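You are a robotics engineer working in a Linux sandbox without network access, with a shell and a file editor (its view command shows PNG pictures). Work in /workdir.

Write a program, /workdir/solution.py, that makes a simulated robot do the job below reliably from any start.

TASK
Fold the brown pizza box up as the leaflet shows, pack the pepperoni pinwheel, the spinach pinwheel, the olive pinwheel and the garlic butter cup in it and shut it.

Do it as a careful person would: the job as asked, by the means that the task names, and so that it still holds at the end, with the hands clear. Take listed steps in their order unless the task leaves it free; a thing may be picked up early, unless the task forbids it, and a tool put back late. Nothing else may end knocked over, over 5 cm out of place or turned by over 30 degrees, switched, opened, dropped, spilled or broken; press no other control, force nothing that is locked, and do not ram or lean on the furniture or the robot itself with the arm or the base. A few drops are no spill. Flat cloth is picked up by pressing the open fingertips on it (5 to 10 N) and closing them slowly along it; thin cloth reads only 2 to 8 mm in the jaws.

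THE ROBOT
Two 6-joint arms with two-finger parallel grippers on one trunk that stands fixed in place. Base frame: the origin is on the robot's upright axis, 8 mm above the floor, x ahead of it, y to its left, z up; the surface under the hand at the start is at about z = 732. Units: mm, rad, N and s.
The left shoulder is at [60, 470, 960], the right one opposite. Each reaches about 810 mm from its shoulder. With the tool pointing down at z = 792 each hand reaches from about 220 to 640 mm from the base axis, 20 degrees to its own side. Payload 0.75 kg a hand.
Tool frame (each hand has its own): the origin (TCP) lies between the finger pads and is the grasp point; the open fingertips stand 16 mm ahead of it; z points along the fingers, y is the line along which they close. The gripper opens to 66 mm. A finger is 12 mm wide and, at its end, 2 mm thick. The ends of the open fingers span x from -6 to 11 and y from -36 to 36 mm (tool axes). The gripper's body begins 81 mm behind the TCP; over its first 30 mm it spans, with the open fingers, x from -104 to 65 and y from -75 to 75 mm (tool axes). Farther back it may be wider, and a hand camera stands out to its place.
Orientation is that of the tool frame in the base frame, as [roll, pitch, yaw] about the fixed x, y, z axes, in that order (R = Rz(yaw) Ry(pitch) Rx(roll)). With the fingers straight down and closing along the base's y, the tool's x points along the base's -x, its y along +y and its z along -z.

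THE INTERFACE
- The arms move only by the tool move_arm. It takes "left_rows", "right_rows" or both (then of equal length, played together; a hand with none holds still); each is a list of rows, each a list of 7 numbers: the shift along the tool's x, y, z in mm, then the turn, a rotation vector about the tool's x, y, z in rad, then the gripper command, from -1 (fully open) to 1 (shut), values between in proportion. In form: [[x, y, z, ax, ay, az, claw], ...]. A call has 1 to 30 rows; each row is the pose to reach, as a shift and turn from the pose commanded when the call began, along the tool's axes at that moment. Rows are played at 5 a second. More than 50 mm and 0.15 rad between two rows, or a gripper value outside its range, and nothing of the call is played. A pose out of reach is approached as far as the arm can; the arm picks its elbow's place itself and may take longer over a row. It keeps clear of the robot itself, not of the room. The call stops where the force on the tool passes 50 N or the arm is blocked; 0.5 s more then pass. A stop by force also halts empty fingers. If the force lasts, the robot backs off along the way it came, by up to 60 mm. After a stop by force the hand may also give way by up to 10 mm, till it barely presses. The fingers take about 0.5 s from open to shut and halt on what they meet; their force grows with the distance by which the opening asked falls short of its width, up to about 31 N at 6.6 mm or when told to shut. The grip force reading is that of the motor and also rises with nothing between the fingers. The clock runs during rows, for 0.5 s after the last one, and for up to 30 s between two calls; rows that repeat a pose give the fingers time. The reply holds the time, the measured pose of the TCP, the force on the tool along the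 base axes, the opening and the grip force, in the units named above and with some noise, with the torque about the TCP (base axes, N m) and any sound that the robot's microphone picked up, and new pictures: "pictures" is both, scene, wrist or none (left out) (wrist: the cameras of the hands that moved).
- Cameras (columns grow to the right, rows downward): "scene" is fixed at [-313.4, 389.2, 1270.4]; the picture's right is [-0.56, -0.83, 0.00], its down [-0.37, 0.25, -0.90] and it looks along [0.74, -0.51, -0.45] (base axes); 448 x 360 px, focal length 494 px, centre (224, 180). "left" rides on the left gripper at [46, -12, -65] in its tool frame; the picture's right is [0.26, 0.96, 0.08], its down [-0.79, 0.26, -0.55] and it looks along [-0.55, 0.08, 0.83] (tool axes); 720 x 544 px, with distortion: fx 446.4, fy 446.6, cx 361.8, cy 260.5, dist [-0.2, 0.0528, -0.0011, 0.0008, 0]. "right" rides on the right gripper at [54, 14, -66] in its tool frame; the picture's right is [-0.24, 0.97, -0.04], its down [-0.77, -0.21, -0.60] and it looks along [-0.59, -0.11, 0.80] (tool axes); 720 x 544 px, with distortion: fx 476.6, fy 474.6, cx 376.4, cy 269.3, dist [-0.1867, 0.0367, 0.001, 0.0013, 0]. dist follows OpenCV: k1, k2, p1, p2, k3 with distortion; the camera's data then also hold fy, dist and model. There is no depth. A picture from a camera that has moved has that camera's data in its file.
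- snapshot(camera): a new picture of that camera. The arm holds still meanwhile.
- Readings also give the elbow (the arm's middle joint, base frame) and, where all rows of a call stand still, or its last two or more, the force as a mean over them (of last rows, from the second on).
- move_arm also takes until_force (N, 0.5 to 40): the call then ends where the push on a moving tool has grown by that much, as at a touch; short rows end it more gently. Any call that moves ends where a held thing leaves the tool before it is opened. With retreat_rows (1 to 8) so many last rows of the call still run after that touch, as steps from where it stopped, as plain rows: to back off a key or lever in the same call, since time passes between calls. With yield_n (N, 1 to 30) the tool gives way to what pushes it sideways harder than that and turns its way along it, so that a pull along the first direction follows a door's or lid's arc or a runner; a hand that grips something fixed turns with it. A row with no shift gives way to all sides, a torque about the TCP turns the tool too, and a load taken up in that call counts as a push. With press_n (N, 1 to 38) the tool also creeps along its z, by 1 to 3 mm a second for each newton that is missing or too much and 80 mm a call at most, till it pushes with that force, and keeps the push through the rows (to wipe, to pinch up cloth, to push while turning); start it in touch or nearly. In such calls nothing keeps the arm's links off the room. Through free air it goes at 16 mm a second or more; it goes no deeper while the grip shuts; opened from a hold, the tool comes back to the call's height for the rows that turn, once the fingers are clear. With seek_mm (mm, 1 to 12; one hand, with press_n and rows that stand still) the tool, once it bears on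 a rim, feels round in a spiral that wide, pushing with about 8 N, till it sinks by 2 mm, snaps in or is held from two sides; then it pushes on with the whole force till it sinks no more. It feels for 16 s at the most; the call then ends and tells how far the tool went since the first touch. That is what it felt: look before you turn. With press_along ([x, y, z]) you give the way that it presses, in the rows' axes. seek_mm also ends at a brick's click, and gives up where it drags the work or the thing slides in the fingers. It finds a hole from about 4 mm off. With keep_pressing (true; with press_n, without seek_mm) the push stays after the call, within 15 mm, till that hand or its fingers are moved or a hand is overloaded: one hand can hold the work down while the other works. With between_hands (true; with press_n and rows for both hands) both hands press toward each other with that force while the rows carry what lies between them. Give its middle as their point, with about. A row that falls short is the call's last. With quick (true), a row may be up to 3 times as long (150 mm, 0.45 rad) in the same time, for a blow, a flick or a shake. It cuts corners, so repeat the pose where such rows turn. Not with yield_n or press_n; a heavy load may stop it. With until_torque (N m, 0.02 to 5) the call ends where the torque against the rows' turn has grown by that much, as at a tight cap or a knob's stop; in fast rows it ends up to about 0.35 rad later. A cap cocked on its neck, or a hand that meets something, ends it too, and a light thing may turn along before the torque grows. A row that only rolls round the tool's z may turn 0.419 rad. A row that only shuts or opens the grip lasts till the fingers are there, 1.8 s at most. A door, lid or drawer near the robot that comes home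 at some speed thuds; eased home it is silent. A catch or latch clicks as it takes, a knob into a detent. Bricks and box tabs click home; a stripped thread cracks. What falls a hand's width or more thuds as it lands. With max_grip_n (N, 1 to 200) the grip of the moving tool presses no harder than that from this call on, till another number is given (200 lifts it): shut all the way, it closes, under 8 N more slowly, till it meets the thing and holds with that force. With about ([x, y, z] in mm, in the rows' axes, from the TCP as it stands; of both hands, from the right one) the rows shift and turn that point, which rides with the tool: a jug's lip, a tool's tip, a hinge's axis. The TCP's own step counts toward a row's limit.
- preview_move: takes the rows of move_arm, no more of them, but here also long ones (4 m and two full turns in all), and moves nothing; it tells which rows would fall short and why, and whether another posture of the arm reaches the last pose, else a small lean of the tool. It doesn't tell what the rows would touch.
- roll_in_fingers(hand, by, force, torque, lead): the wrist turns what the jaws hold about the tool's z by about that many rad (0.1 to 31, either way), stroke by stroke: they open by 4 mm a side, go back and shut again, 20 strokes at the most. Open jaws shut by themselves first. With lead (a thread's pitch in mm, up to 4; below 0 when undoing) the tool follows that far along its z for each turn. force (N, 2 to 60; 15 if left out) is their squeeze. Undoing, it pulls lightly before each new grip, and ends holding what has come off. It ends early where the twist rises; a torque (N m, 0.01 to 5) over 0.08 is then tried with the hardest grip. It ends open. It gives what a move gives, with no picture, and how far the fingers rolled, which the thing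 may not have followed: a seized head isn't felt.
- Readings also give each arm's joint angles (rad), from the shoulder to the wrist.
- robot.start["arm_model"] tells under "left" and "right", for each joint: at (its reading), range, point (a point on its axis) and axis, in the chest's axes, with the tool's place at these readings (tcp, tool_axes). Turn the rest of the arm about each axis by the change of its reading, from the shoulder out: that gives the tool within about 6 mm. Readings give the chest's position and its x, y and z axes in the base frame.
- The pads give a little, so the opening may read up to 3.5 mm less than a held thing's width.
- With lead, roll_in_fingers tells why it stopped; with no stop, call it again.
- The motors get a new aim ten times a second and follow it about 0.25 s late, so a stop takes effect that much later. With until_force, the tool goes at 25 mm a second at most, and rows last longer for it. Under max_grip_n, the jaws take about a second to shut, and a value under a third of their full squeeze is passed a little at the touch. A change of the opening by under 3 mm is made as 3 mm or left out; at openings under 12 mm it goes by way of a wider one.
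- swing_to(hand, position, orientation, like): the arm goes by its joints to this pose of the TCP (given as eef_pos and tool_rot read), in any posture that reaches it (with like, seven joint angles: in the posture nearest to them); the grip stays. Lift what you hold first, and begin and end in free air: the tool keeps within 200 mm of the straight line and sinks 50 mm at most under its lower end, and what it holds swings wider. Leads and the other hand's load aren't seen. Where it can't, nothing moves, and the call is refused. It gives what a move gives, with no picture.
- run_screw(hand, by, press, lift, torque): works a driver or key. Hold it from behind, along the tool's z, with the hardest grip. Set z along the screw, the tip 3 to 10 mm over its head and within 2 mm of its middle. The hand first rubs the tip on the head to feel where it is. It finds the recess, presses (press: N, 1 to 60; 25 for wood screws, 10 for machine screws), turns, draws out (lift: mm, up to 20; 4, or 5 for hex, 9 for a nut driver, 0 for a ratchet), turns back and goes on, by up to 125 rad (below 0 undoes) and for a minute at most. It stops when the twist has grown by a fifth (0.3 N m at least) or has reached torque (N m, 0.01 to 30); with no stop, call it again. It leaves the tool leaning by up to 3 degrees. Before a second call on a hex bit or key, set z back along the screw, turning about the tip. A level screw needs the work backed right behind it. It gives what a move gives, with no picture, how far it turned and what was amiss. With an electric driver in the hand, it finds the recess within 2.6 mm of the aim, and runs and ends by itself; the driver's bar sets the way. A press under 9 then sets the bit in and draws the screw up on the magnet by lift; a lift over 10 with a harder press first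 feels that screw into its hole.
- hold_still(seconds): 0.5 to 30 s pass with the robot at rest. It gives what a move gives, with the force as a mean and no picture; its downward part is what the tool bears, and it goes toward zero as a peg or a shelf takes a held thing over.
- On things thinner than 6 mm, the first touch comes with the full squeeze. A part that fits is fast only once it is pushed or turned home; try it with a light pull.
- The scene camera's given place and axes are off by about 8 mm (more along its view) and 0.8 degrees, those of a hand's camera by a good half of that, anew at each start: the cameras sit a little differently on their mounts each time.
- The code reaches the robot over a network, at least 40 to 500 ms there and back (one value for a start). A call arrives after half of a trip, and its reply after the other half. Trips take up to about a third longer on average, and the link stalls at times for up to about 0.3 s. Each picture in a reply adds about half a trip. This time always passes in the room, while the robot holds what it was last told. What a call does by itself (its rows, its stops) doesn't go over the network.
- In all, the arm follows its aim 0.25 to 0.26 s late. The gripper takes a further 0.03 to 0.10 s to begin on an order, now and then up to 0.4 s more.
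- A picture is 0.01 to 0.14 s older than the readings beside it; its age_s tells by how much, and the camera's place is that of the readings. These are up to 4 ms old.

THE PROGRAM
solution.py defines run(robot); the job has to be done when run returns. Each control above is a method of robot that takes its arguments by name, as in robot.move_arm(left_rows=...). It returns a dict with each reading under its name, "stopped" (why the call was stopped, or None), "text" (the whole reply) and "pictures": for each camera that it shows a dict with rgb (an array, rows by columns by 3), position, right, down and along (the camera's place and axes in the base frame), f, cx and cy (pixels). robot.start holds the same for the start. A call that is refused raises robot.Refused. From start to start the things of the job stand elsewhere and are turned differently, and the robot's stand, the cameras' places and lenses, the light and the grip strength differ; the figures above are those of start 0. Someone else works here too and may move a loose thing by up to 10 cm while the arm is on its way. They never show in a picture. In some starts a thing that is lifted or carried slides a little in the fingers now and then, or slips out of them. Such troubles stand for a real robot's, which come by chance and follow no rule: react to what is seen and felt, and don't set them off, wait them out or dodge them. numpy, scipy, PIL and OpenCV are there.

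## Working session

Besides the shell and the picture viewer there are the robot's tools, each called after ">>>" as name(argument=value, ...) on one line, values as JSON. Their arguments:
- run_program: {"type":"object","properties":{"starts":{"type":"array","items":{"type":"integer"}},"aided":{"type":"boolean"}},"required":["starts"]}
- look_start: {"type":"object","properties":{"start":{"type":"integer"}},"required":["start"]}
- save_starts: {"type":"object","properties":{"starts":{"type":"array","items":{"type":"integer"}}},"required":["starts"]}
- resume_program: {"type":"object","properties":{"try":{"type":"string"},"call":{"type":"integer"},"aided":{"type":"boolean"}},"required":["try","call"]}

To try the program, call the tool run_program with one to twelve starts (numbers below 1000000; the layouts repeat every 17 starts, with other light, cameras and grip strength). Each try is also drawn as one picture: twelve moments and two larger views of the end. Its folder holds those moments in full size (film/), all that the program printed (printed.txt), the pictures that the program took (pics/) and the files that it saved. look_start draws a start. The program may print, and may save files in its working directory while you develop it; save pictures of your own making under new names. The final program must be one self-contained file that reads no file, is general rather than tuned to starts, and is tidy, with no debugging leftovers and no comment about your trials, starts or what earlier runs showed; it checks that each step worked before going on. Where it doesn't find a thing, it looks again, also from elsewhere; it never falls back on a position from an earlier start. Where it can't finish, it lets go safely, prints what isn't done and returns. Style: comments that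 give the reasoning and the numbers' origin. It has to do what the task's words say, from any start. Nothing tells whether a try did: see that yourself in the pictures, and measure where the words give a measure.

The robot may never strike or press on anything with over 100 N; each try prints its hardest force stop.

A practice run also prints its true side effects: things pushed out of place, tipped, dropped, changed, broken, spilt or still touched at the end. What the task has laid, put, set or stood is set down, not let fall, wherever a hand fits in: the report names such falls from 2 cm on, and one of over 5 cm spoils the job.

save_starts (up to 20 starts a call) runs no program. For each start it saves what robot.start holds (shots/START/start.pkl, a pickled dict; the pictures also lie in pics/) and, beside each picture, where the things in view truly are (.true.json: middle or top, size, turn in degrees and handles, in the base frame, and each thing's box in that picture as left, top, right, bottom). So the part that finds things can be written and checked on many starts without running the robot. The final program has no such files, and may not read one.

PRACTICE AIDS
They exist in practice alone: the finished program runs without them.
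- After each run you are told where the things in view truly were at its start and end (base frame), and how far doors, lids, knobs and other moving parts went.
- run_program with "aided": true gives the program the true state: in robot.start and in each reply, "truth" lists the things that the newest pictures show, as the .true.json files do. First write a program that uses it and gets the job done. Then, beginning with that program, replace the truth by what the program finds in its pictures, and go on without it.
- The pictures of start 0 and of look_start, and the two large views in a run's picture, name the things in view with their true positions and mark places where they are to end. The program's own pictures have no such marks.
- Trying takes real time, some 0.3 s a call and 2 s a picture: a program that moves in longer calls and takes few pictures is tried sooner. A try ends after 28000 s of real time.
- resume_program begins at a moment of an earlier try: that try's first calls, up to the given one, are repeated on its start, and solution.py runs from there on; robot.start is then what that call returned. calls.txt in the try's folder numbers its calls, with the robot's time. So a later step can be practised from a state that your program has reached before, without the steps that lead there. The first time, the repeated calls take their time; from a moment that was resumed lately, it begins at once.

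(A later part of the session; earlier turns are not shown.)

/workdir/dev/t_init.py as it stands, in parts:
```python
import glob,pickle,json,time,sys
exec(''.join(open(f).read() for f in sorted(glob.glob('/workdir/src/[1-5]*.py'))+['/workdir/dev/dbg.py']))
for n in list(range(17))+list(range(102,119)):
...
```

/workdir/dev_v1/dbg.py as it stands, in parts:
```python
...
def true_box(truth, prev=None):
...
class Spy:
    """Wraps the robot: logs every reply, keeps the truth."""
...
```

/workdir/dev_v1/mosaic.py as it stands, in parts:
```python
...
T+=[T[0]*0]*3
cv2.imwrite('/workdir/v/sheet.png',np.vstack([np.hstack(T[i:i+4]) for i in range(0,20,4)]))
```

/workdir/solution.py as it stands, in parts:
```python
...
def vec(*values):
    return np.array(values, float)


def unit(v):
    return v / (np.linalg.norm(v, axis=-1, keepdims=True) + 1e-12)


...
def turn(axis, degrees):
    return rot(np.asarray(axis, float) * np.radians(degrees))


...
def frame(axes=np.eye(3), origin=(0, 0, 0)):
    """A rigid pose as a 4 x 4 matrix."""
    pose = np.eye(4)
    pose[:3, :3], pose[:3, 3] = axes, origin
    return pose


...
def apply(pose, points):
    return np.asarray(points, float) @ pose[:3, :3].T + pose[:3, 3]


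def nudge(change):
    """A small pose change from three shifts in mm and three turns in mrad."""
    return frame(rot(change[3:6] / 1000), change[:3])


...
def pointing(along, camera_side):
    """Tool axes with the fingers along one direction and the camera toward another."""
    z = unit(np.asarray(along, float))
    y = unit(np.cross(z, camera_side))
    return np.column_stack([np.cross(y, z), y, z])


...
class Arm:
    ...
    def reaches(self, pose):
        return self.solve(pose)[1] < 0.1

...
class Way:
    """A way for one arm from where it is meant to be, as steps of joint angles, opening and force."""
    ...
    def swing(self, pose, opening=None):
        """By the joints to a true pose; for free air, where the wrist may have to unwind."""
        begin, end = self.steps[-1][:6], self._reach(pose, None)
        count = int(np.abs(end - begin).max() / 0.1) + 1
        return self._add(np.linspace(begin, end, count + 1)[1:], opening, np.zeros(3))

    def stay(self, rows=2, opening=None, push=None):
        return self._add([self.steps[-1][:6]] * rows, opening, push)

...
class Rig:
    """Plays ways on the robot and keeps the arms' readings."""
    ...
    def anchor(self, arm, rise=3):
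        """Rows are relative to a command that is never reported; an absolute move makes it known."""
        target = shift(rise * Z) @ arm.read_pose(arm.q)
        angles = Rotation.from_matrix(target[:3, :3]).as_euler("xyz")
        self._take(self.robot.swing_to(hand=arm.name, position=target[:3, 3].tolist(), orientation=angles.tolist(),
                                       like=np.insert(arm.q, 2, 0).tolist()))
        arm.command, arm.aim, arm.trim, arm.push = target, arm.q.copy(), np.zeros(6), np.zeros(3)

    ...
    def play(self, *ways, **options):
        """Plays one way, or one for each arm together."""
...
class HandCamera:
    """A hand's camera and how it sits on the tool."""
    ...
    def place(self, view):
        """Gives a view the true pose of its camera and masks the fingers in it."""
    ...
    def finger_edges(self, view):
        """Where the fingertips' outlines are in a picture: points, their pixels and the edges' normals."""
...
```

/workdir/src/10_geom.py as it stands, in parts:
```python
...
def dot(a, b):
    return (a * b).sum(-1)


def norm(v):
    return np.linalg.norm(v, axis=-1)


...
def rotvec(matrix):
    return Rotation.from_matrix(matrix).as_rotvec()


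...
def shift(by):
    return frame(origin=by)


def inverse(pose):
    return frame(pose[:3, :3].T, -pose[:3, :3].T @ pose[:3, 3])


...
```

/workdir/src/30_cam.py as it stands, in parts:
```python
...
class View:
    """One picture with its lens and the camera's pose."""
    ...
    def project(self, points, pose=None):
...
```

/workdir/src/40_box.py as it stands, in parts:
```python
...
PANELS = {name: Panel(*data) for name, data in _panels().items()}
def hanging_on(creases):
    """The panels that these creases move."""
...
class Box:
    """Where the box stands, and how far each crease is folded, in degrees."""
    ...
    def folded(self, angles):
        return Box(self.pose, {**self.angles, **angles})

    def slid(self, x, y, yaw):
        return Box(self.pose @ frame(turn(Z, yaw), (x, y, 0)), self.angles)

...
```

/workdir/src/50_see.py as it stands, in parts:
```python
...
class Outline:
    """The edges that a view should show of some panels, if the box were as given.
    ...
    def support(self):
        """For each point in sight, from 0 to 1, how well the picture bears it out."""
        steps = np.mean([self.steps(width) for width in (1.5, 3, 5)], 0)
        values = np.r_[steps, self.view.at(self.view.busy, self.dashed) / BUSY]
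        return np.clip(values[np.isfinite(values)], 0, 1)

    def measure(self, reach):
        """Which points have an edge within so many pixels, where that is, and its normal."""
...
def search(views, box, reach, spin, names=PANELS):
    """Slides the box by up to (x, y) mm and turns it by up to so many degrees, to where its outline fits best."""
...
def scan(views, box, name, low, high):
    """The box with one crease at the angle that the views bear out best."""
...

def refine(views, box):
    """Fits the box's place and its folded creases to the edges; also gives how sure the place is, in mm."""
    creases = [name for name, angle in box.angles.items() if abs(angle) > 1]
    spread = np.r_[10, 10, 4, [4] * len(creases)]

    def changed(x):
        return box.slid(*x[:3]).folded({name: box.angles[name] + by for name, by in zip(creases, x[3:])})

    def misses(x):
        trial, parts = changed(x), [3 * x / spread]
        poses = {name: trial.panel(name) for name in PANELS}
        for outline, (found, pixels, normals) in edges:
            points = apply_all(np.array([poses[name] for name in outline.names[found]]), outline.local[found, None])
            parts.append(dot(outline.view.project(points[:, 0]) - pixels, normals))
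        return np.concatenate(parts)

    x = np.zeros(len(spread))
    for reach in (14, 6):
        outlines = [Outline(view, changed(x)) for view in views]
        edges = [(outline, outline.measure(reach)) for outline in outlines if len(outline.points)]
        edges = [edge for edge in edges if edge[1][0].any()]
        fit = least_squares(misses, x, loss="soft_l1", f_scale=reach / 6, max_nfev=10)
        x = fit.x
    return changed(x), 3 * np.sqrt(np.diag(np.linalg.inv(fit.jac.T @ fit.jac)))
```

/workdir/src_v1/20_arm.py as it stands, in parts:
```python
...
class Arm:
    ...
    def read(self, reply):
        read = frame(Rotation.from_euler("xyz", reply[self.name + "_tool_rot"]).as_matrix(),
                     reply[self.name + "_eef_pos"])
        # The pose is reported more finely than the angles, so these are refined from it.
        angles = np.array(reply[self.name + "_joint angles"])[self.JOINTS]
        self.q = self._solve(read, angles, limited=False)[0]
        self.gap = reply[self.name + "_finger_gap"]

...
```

```bash
cd /workdir && cat > dev/lib.py <<'E'
import glob,pickle,json,time,sys,warnings
warnings.simplefilter('ignore')
exec(''.join(open(f).read() for f in sorted(glob.glob('/workdir/src/[1-6]*.py'))+['/workdir/dev/dbg.py']))
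def load(f):
    D=pickle.load(open(f,'rb')); v=View(D['pic']); v.pose=D['pose']; v.blind=np.maximum(v.dark,D['blind'].astype(np.float32)); v.raw=D['pic']['rgb']
    return D,v,Box(D['tpose']).folded(D['tang'])
def err(b,t):
    d=inverse(t.pose)@b.pose; return np.r_[d[:2,3],np.degrees(rotvec(d[:3,:3])[2])]
def draw(v,b,txt=''):
    im=v.raw[...,::-1].copy(); o=Outline(v,b)
    for P,c in ((o.points,(0,255,0)),(o.dashed,(255,0,255))):
        for p in v.project(P): cv2.circle(im,tuple(int(x) for x in p),3,c,-1)
    im[v.blind>0]//=2; cv2.putText(im,txt,(5,25),0,.9,(0,255,255),2); return im
def sheet(I,c=4,w=400):
    I=[cv2.resize(i,(w,w*3//4),interpolation=cv2.INTER_AREA) for i in I]; I+=[I[0]*0]*(-len(I)%c); cv2.imwrite('/workdir/v/sheet.png',np.vstack([np.hstack(I[i:i+c]) for i in range(0,len(I),c)]))
E
cat > dev/t_track.py <<'E'
exec(open('/workdir/dev/lib.py').read())
rng=np.random.default_rng(0)
for d,last in (('036_start3',200),('036_start7',200),('041_start7',365)):
  prev=None
  for f in sorted(glob.glob(f'/workdir/runs/{d}/v*box.pkl')):
    if int(f[-12:-8])>last: break
    D,v,t=load(f); prev=prev or t; t0=time.time()
    ch=max(PANELS,key=lambda k:abs(t.angles[k]-prev.angles[k])*(k in D['seen'])); free=[ch] if abs(t.angles[ch]-prev.angles[ch])>10 else []; prev=t
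    b=t.slid(*rng.uniform(-1,1,3)*(8,8,2)).folded({k:a+rng.uniform(-4,4) for k,a in t.angles.items() if abs(a)>10})
    b=search([v],b,14,3,[n for n in PANELS if n not in hanging_on(free)])
    for n in free: b=scan([v],b,n,0,120)
    b,sd=refine([v],b); s=Outline(v,b).support()
    print(f[-20:-8],'err',err(b,t),'sd',sd[:3],len(s),'%.2f'%s.mean(),[(n,round(b.angles[n]),round(t.angles[n]),len(q),round(float(q.mean()),2)) for n in free for q in [Outline(v,b,hanging_on([n])).support()]],'%.1fs'%(time.time()-t0))
E
python3 dev/t_track.py 2>&1 | sed 's/  */ /g; s/\[ /[/g'
```

```text
start3/v0069 err [0.5 0.9 -0.1] sd [0.3 0.5 0.1] 173 0.99 [] 0.1s
start3/v0076 err [1.4 -1.3 -0.1] sd [1.3 0.2 0.2] 49 1.00 [] 0.1s
start3/v0082 err [1.2 -1.4 -0.1] sd [0.3 0.4 0.2] 80 1.00 [] 0.1s
start3/v0089 err [1.7 -2.4 -0.1] sd [0.6 0.8 0.2] 42 1.00 [('far side', 17, 17, 21, 1.0)] 0.2s
start3/v0102 err [0.6 -1.1 -0.1] sd [0.4 0.4 0.2] 101 0.96 [('far side', 84, 85, 39, 0.91)] 0.2s
start3/v0104 err [0.7 -3.2 -0.3] sd [10. 10. 4.] 0 nan [] 0.1s
start3/v0110 err [2.5 -1.1 -0.1] sd [1.3 0.2 0.2] 50 1.00 [] 0.1s
start3/v0116 err [0.3 -2.5 -0. ] sd [0.3 0.6 0.2] 65 1.00 [] 0.1s
start3/v0124 err [-0.6 -4.3 -0. ] sd [0.6 1.2 0.2] 43 0.91 [('near side', 15, 14, 37, 0.89)] 0.3s
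start3/v0137 err [-0.6 -2.7 -0.3] sd [1.2 0.5 0.4] 63 0.85 [('near side', 87, 86, 32, 0.71)] 0.2s
start3/v0140 err [-2.3 1.1 -0.7] sd [10. 10. 4.] 0 nan [] 0.1s
start3/v0146 err [2.9 -0.9 -0.1] sd [1.3 0.2 0.2] 50 1.00 [] 0.1s
start3/v0155 err [-0.5 -1.2 -0.2] sd [0.8 0.3 0.3] 65 1.00 [('far front ear', 81, 80, 18, 1.0)] 0.2s
start3/v0161 err [-0.3 -1.9 -0.4] sd [1.5 0.7 0.7] 53 0.92 [('near front ear', 83, 81, 18, 0.99)] 0.2s
start3/v0171 err [-0.8 0.6 -0. ] sd [0.6 0.4 0.2] 49 0.98 [('far back ear', 84, 84, 18, 0.98)] 0.2s
start3/v0177 err [-0.1 0.1 -0.3] sd [1.2 0.7 0.4] 61 1.00 [('near back ear', 83, 84, 18, 1.0)] 0.2s
start3/v0183 err [-2.7 -0.7 -0.2] sd [0.8 0.2 0.3] 46 0.99 [] 0.2s
start3/v0190 err [-4.7 -0.3 -0.3] sd [1.1 0.7 0.2] 94 0.85 [('front', 24, 24, 40, 0.98)] 0.3s
start3/v0193 err [-4.4 -2.1 -0.1] sd [3.3 3.3 2.1] 67 0.89 [('front', 38, 37, 11, 1.0)] 0.3s
start3/v0197 err [-6.7 -3.2 -0.3] sd [1.6 0.2 0.2] 80 0.83 [('front', 86, 86, 49, 0.88)] 0.3s
start3/v0200 err [-5.1 1.3 -1. ] sd [1.8 0.9 0.8] 105 0.82 [('front', 49, 48, 65, 0.76)] 0.3s
start7/v0061 err [0.2 0.1 -0.1] sd [0.2 0.5 0.1] 184 0.99 [] 0.1s
start7/v0067 err [3.2 -1.1 -0.2] sd [1.4 0.2 0.3] 50 1.00 [] 0.1s
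start7/v0074 err [1. -1.2 -0.2] sd [1.4 0.2 0.3] 50 1.00 [] 0.1s
start7/v0080 err [1.8 -0.9 0.2] sd [0.5 0.5 0.3] 66 0.83 [] 0.1s
start7/v0088 err [0.8 -0.9 0.3] sd [0.6 0.5 0.2] 74 0.94 [('far side', 14, 16, 34, 1.0)] 0.2s
start7/v0101 err [0.4 -1. -0.1] sd [0.7 0.4 0.3] 91 0.85 [('far side', 87, 88, 42, 0.98)] 0.2s
start7/v0103 err [-12.2 -6.8 0.6] sd [10. 10. 4.] 0 nan [] 0.1s
start7/v0110 err [1.8 -0.7 -0.2] sd [1.3 0.2 0.2] 52 1.00 [] 0.1s
start7/v0116 err [0.1 -0.6 0.2] sd [0.3 0.6 0.2] 63 1.00 [] 0.1s
start7/v0124 err [0.4 -0. 0.3] sd [0.4 0.8 0.2] 56 0.94 [('near side', 10, 12, 37, 0.9)] 0.2s
start7/v0137 err [-0.1 -1.1 -0.1] sd [1. 0.6 0.3] 70 0.90 [('near side', 87, 86, 32, 0.78)] 0.3s
start7/v0140 err [2.7 3.4 -1.3] sd [10. 10. 4.] 0 nan [] 0.1s
start7/v0146 err [2.2 -1.2 -0.2] sd [1.3 0.2 0.2] 52 1.00 [] 0.2s
start7/v0155 err [0.9 -1.3 0.3] sd [0.9 0.3 0.4] 57 0.86 [('far front ear', 81, 80, 15, 1.0)] 0.2s
start7/v0161 err [0.3 -0.6 0.3] sd [1. 0.5 0.4] 64 0.86 [('near front ear', 87, 80, 17, 0.58)] 0.2s
start7/v0171 err [-1.6 1.3 0.4] sd [0.7 0.4 0.2] 71 0.95 [('far back ear', 83, 84, 18, 0.97)] 0.2s
start7/v0177 err [1.2 1. -0.4] sd [1.9 1.9 0.9] 45 1.00 [('near back ear', 84, 83, 18, 1.0)] 0.2s
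start7/v0183 err [0.2 -0.6 0.1] sd [0.8 0.2 0.3] 46 1.00 [] 0.1s
start7/v0190 err [0.5 -1.7 0.1] sd [1.1 0.6 0.2] 129 0.86 [('front', 21, 21, 42, 0.98)] 0.3s
start7/v0193 err [-0.6 -2.4 -0. ] sd [1.7 1.2 0.7] 78 0.90 [('front', 38, 38, 15, 0.99)] 0.3s
start7/v0197 err [0.7 -2.9 0.2] sd [2.3 0.2 0.2] 117 0.84 [('front', 87, 86, 66, 0.94)] 0.3s
start7/v0200 err [1.5 -2.7 -2.5] sd [2.2 1.4 0.9] 130 0.79 [('front', 46, 48, 71, 0.77)] 0.3s
start7/v0260 err [2.6 -0.6 0.3] sd [1.4 3.3 0.4] 54 0.77 [] 0.2s
start7/v0265 err [-0.6 1.4 -0.8] sd [1.8 1.6 0.9] 43 0.54 [] 0.2s
start7/v0271 err [1.1 -1.1 -0.3] sd [1.4 0.2 0.3] 50 1.00 [] 0.1s
start7/v0276 err [1.1 0.5 0. ] sd [1.2 0.5 0.3] 75 0.97 [] 0.1s
start7/v0284 err [1.4 1.4 -0. ] sd [1.5 0.6 0.3] 69 0.95 [('far wing', 19, 18, 28, 0.99)] 0.3s
start7/v0289 err [5.8 0.3 -0.1] sd [2.1 0.5 0.4] 88 0.82 [('far wing', 90, 82, 37, 0.96)] 0.3s
start7/v0291 err [1.3 0.5 -0.1] sd [1.6 0.4 0.3] 64 0.95 [] 0.2s
start7/v0297 err [-0.6 -1.1 -0.1] sd [1.7 0.2 0.3] 46 1.00 [] 0.2s
start7/v0302 err [0.7 -0.4 -0.5] sd [1.2 0.5 0.3] 54 1.00 [] 0.2s
start7/v0310 err [-0.6 1.2 -0.4] sd [1.3 0.6 0.2] 52 0.98 [('near wing', 15, 13, 30, 0.98)] 0.3s
start7/v0315 err [0.1 0.3 -0.3] sd [2.6 0.5 0.4] 43 0.96 [('near wing', 89, 88, 16, 0.9)] 0.3s
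start7/v0322 err [-0.6 -0.7 -0.2] sd [1.4 0.2 0.2] 54 1.00 [] 0.2s
start7/v0330 err [-4.5 -2.6 0.3] sd [3.2 1.2 0.4] 33 1.00 [('flap', 23, 20, 26, 1.0)] 0.3s
start7/v0335 err [-0. -0.1 0. ] sd [0.8 0.2 0.2] 150 0.96 [('flap', 93, 94, 69, 0.93)] 0.3s
start7/v0338 err [0.1 -0. 0. ] sd [0.9 0.3 0.2] 144 0.96 [] 0.2s
start7/v0344 err [-0.6 -0.6 0.2] sd [3. 0.9 0.4] 37 0.91 [] 0.2s
start7/v0349 err [0.3 -0.6 0.2] sd [1.9 0.7 0.3] 44 0.93 [] 0.2s
start7/v0356 err [6.5 9.4 -0. ] sd [1.7 1.6 0.2] 144 0.56 [] 0.2s
start7/v0361 err [-0.8 5.7 -0. ] sd [0.3 2.5 0.2] 144 1.00 [('back', 76, 79, 144, 1.0)] 0.4s
start7/v0364 err [1.4 -0.2 -0. ] sd [2.7 2.8 0.5] 125 0.90 [('back', 35, 34, 62, 0.84)] 0.4s
```

```bash
cd /workdir && cat > dev/t_z.py <<'E'
exec(open('/workdir/dev/lib.py').read())
src=open('/workdir/src/50_see.py').read()
src=src[src.index('def refine'):].replace('np.r_[10, 10, 4, [4] * len(creases)]','np.r_[10, 10, 4, [.5] * len(creases),6]').replace('return box.slid(*x[:3]).folded','return Box(shift(x[-1]*Z)@box.pose,box.angles).slid(*x[:3]).folded')
exec(src)
for d,ns in (('036_start3',(69,76,82,110,116,146,183)),('036_start7',(61,67,74,80,110,116,146,183)),('041_start7',(271,276,297,302,322,335,344,349))):
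  for n in ns:
    D,v,t=load(f'/workdir/runs/{d}/v{n:04d}_box.pkl'); b,sd=refine([v],t)
    print(d,n,D['arm'],'err',err(b,t),'z %.1f +- %.1f'%((b.pose-t.pose)[2,3],sd[-1]))
E
python3 dev/t_z.py; grep -h -E "moved tip|cal med" runs/036_start3/printed.txt runs/036_start7/printed.txt runs/041_start7/printed.txt | sed 's/  */ /g; s/\[ /[/g' | cut -c1-190 | sed 's/gap.*//'
```

```text
036_start3 69 right err [ 0.4  0.2 -0.1] z 1.0 +- 0.4
036_start3 76 right err [ 1.2 -1.3 -0.2] z 0.8 +- 1.9
036_start3 82 left err [ 1.2 -1.4 -0.1] z -0.0 +- 0.5
036_start3 110 right err [ 2.1 -1.  -0.2] z 1.2 +- 1.8
036_start3 116 left err [ 0.2 -1.9 -0.1] z -0.6 +- 1.4
036_start3 146 right err [ 2.3 -0.7 -0.1] z 1.3 +- 2.0
036_start3 183 left err [-2.8 -0.7 -0.3] z -0.1 +- 1.7
036_start7 61 right err [ 0.2 -0.2 -0.1] z 0.5 +- 0.4
036_start7 67 right err [ 2.5 -1.1 -0.3] z 1.4 +- 1.9
036_start7 74 right err [ 1.2 -1.3 -0.2] z -0.7 +- 1.8
036_start7 80 left err [ 1.8 -2.8  0. ] z 1.7 +- 1.6
036_start7 110 right err [ 1.8 -0.7 -0.2] z 0.1 +- 1.7
036_start7 116 left err [ 0.5 -2.   0.3] z 1.5 +- 1.5
036_start7 146 right err [ 2.  -1.2 -0.2] z 0.4 +- 1.7
036_start7 183 left err [ 0.6 -0.5  0.1] z -0.5 +- 5.2
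041_start7 271 right err [ 1.4 -1.1 -0.2] z -1.0 +- 1.8
041_start7 276 right err [1.1 0.1 0. ] z -0.5 +- 0.7
041_start7 297 right err [-1.3 -1.1 -0. ] z -0.5 +- 2.1
041_start7 302 right err [ 0.3 -1.1 -0.4] z -1.0 +- 1.4
041_start7 322 right err [-0.3 -0.8  0. ] z -1.8 +- 1.1
041_start7 335 right err [ 0.3 -0.2  0. ] z -2.7 +- 0.5
041_start7 344 right err [ 2.  -0.3  0.1] z -2.2 +- 4.0
041_start7 349 right err [ 3.6 -0.3  0.1] z -2.7 +- 1.5
cal med 0.27 [-1.9 -3.8 5.8 5.1 11.3 -10.4 0.8 2.2 -2.1 2.4 2.3 6. ] [25. 3.1 -10.7 -47.2 27.3 13.7 -5.3 -0.5 -6.9 -2.6 8.4 1.6] [-4.7 0.8 2.9 -1.1] [207, 106, 155, 137, 122, 82, 144, 100, 1
[73 206s] moved tip [12.6 -336.5 1. ] aim [15. -338.2 3. ] F [-7. -10. 5.] oF 6 
[73 206s] moved tip [14. 175.3 13.4] aim [15. 173.4 15.5] F [5. 1. -3.] oF 13 
[107 292s] moved tip [12.6 -339.9 1.1] aim [15. -338.2 3. ] F [6. -1. -1.] oF 12 
[107 292s] moved tip [14.9 171.8 13.5] aim [15. 173.4 15.5] F [-7. 9. 5.] oF 6 
[143 379s] moved tip [15.7 -340.1 1.3] aim [15. -338.3 3. ] F [-6. -5. 4.] oF 7 
[143 379s] moved tip [9.6 171.3 13.7] aim [15. 173.4 15.5] F [7. 2. -0.] oF 9 
cal med 0.24 [-17.5 -1.7 -3.2 51.5 14.8 -24.8 3.5 0.5 -11.9 3.9 -2.2 -5. ] [-7.3 7.7 -14.3 36.2 21.5 9.8 -5.1 -4.7 -5.2 -0.3 1.9 -4.6] [-1.3 1.7 1.6 0.5] [202, 157, 207, 189, 129, 143, 195, 
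[64 170s] moved tip [14.3 -327.7 2.3] aim [15. -338.2 3. ] F [6. -3. 0.] oF 6 
[71 192s] moved tip [11.3 -336.8 0.4] aim [15. -338.2 3. ] F [-5. -9. 3.] oF 5 
[71 192s] moved tip [14.1 174.1 15.4] aim [15. 173.4 15.5] F [5. 1. 1.] oF 11 
[107 281s] moved tip [14.4 -340.9 1.2] aim [15. -338.2 3. ] F [3. -1. -3.] oF 11 
[107 281s] moved tip [16.4 170.6 16.3] aim [15. 173.4 15.5] F [-6. 7. 5.] oF 5 
[143 370s] moved tip [12.9 -340. 1.2] aim [15. -338.2 3. ] F [6. -1. -1.] oF 9 
[143 370s] moved tip [11. 171.6 15.9] aim [15. 173.4 15.5] F [8. 2. 3.] oF 6 
[12 676s] moved tip [10.6 -335.2 -0.1] aim [15. -338.2 3. ] F [-5. -9. 4.] oF 4 
[12 676s] moved tip [14.1 70.2 15.1] aim [15. 69.9 15.5] F [3. -1. 2.] oF 11 
[38 756s] moved tip [14.9 -335.9 0.3] aim [15. -338.2 3. ] F [-7. -7. 3.] oF 12 
[38 756s] moved tip [15.9 69.3 15.9] aim [15. 69.9 15.5] F [-9. 3. 7.] oF 10 
[85 902s] moved tip [11.8 -297.5 0.5] aim [15. -297.7 3. ] F [7. 2. -1.] oF 12 
[85 902s] moved tip [10.3 66.8 15.2] aim [15. 69.9 15.5] F [-4. 9. 7.] oF 7 
```

```bash
cd /workdir && cat >> src/50_see.py <<'E'
def calibrate(cameras, surveys):
    """Fits the joints' offsets, the cameras' mounts and the table's height to views of the flat blank.

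    Each survey is a box and the views of it while it lay there; the boxes are put right too.
    The fingertips in the pictures tie each camera to its hand.
    """
    # How far off these are as a rule: six joints in mrad, the mount in mm and mrad, then the height and places.
    spread = np.r_[np.tile([8, 6, 6, 25, 25, 25, 3.5, 3.5, 3.5, 6, 6, 6], 2), [50] * (1 + 3 * len(surveys))]
    guesses = [box.pose for box, _ in surveys]
    sightings = [(box, view, view.camera.finger_edges(view)) for box, views in surveys for view in views]

    def adopt(x):
        for camera, own in zip(cameras, x[:24].reshape(2, 12)):
            camera.arm.offsets, camera.mount = own[:6] / 1000, camera.reported_mount @ nudge(own[6:])
        for (box, _), guess, by in zip(surveys, guesses, x[25:].reshape(-1, 3)):
            box.pose = Box(shift(x[24] * Z) @ guess).slid(*by).pose
        for _, view, _ in sightings:
            view.pose = view.camera.arm.pose(view.q) @ view.camera.mount

    def misses(x):
        adopt(x)
        parts = [2 * scale * x / spread]
        for (box, view, fingers), (outline, (found, pixels, normals)) in zip(sightings, edges):
            parts.append(dot(view.project(apply(box.pose, outline.local[found])) - pixels, normals))
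            parts.append(0.3 * dot(view.project(fingers[0], view.camera.mount) - fingers[1], fingers[2]))
        return np.concatenate(parts)

    # At first the views disagree by some centimetres, so each finds the blank by itself.
    outlines = [Outline(view, search([view], box, 64, 8)) for box, view, _ in sightings]
    x = np.zeros(len(spread))
    for reach, scale in ((24, 8), (16, 3), (8, 1.5), (5, 0.7)):
        edges = [(outline, outline.measure(reach)) for outline in outlines]
        x = least_squares(misses, x, loss="soft_l1", f_scale=scale, max_nfev=12).x
        adopt(x)
        for _, view, _ in sightings:
            view.camera.place(view)
        outlines = [Outline(view, box) for box, view, _ in sightings]


E
cat > dev/survey_exp.py <<'E'
import traceback
def looking_at(camera,target,roll,short,height):
    sh=camera.arm.points[0]*(1,1,0); out=(target-sh)*(1,1,0)
    wrist=sh+unit(out)*np.clip(min(norm(out),640)-short,230,520)+(target[2]+height)*Z
    wrist[0]=min(wrist[0],470)
    mount,eye=camera.mount,wrist
    for _ in range(6):
        along=unit(target-eye)
        back=(camera.arm.points[0]-wrist)*(1,1,0)-300*Z
        axes=turn(along,roll)@pointing(along,back)@pointing(mount[:3,2],X).T
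        pose=frame(axes,wrist+200*axes[:,2]); eye=apply(pose,mount[:3,3])
    return pose
def run(robot):
  try:
    import time
    spy=Spy(robot); rig=Rig(spy); cams=[HandCamera(rig,a) for a in rig.arms.values()]; P=robot.start['pictures']
    box=search([View(P['scene'])]+[c.view(P[c.arm.name]) for c in cams],Box(shift((380,-200,742))),(140,240),28)
    for c in cams: rig.anchor(c.arm)
    views=[]; pics=[]; T={}
    for c,o in (cams[::-1],cams):
        rig.play(Way(o.arm).swing(frame(pointing(-Z,-X),(330,o.arm.side*450,960))))
        target=apply(box.pose,(0,np.clip(apply(inverse(box.pose),c.arm.points[0])[1]/5,-20,100),0))
        L=[(target,)+a for a in ((-145,120,440),(-75,40,350),(0,-60,410),(0,200,350),(75,40,350),(145,200,350))]
        if c.arm.side>0: L+=[(vec(x,y,742),0,200,440) for x,y in ((320,120),(540,120))]
        else: L+=[(vec(540,-60,742),0,100,440)]
        for a in L:
            pose=looking_at(c,*a)
            if c.arm.reaches(pose):
                rig.play(Way(c.arm).swing(pose).stay(1)); pic=spy.snapshot(camera=c.arm.name)['pictures'][c.arm.name]; views.append(c.view(pic)); pics.append(pic); T.update({t['name']:t for t in spy.truth})
            else: print('skip',c.arm.name,a[1:])
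    t=time.process_time(); calibrate(cams,[(box,views)]); tb=true_box(T.values())
    print('cal %.0fs'%(time.process_time()-t),'err',(box.pose-tb.pose)[:3,3],'sup',[(len(s),round(float(s.mean()),2)) for v in views for s in [Outline(v,box).support()]])
    pickle.dump(dict(views=[(p,v.pose,v.blind>0,v.camera.arm.name) for p,v in zip(pics,views)],box=box.pose,E=box.pose@inverse(tb.pose),T=T),open('survey.pkl','wb'))
  except Exception: print(traceback.format_exc()[-1200:])
  print(' '*3500)
E
cat src/[1-5]*.py dev/dbg.py dev/survey_exp.py > solution.py; python3 -c "import ast;ast.parse(open('solution.py').read())"
```

```text
(no output)
```

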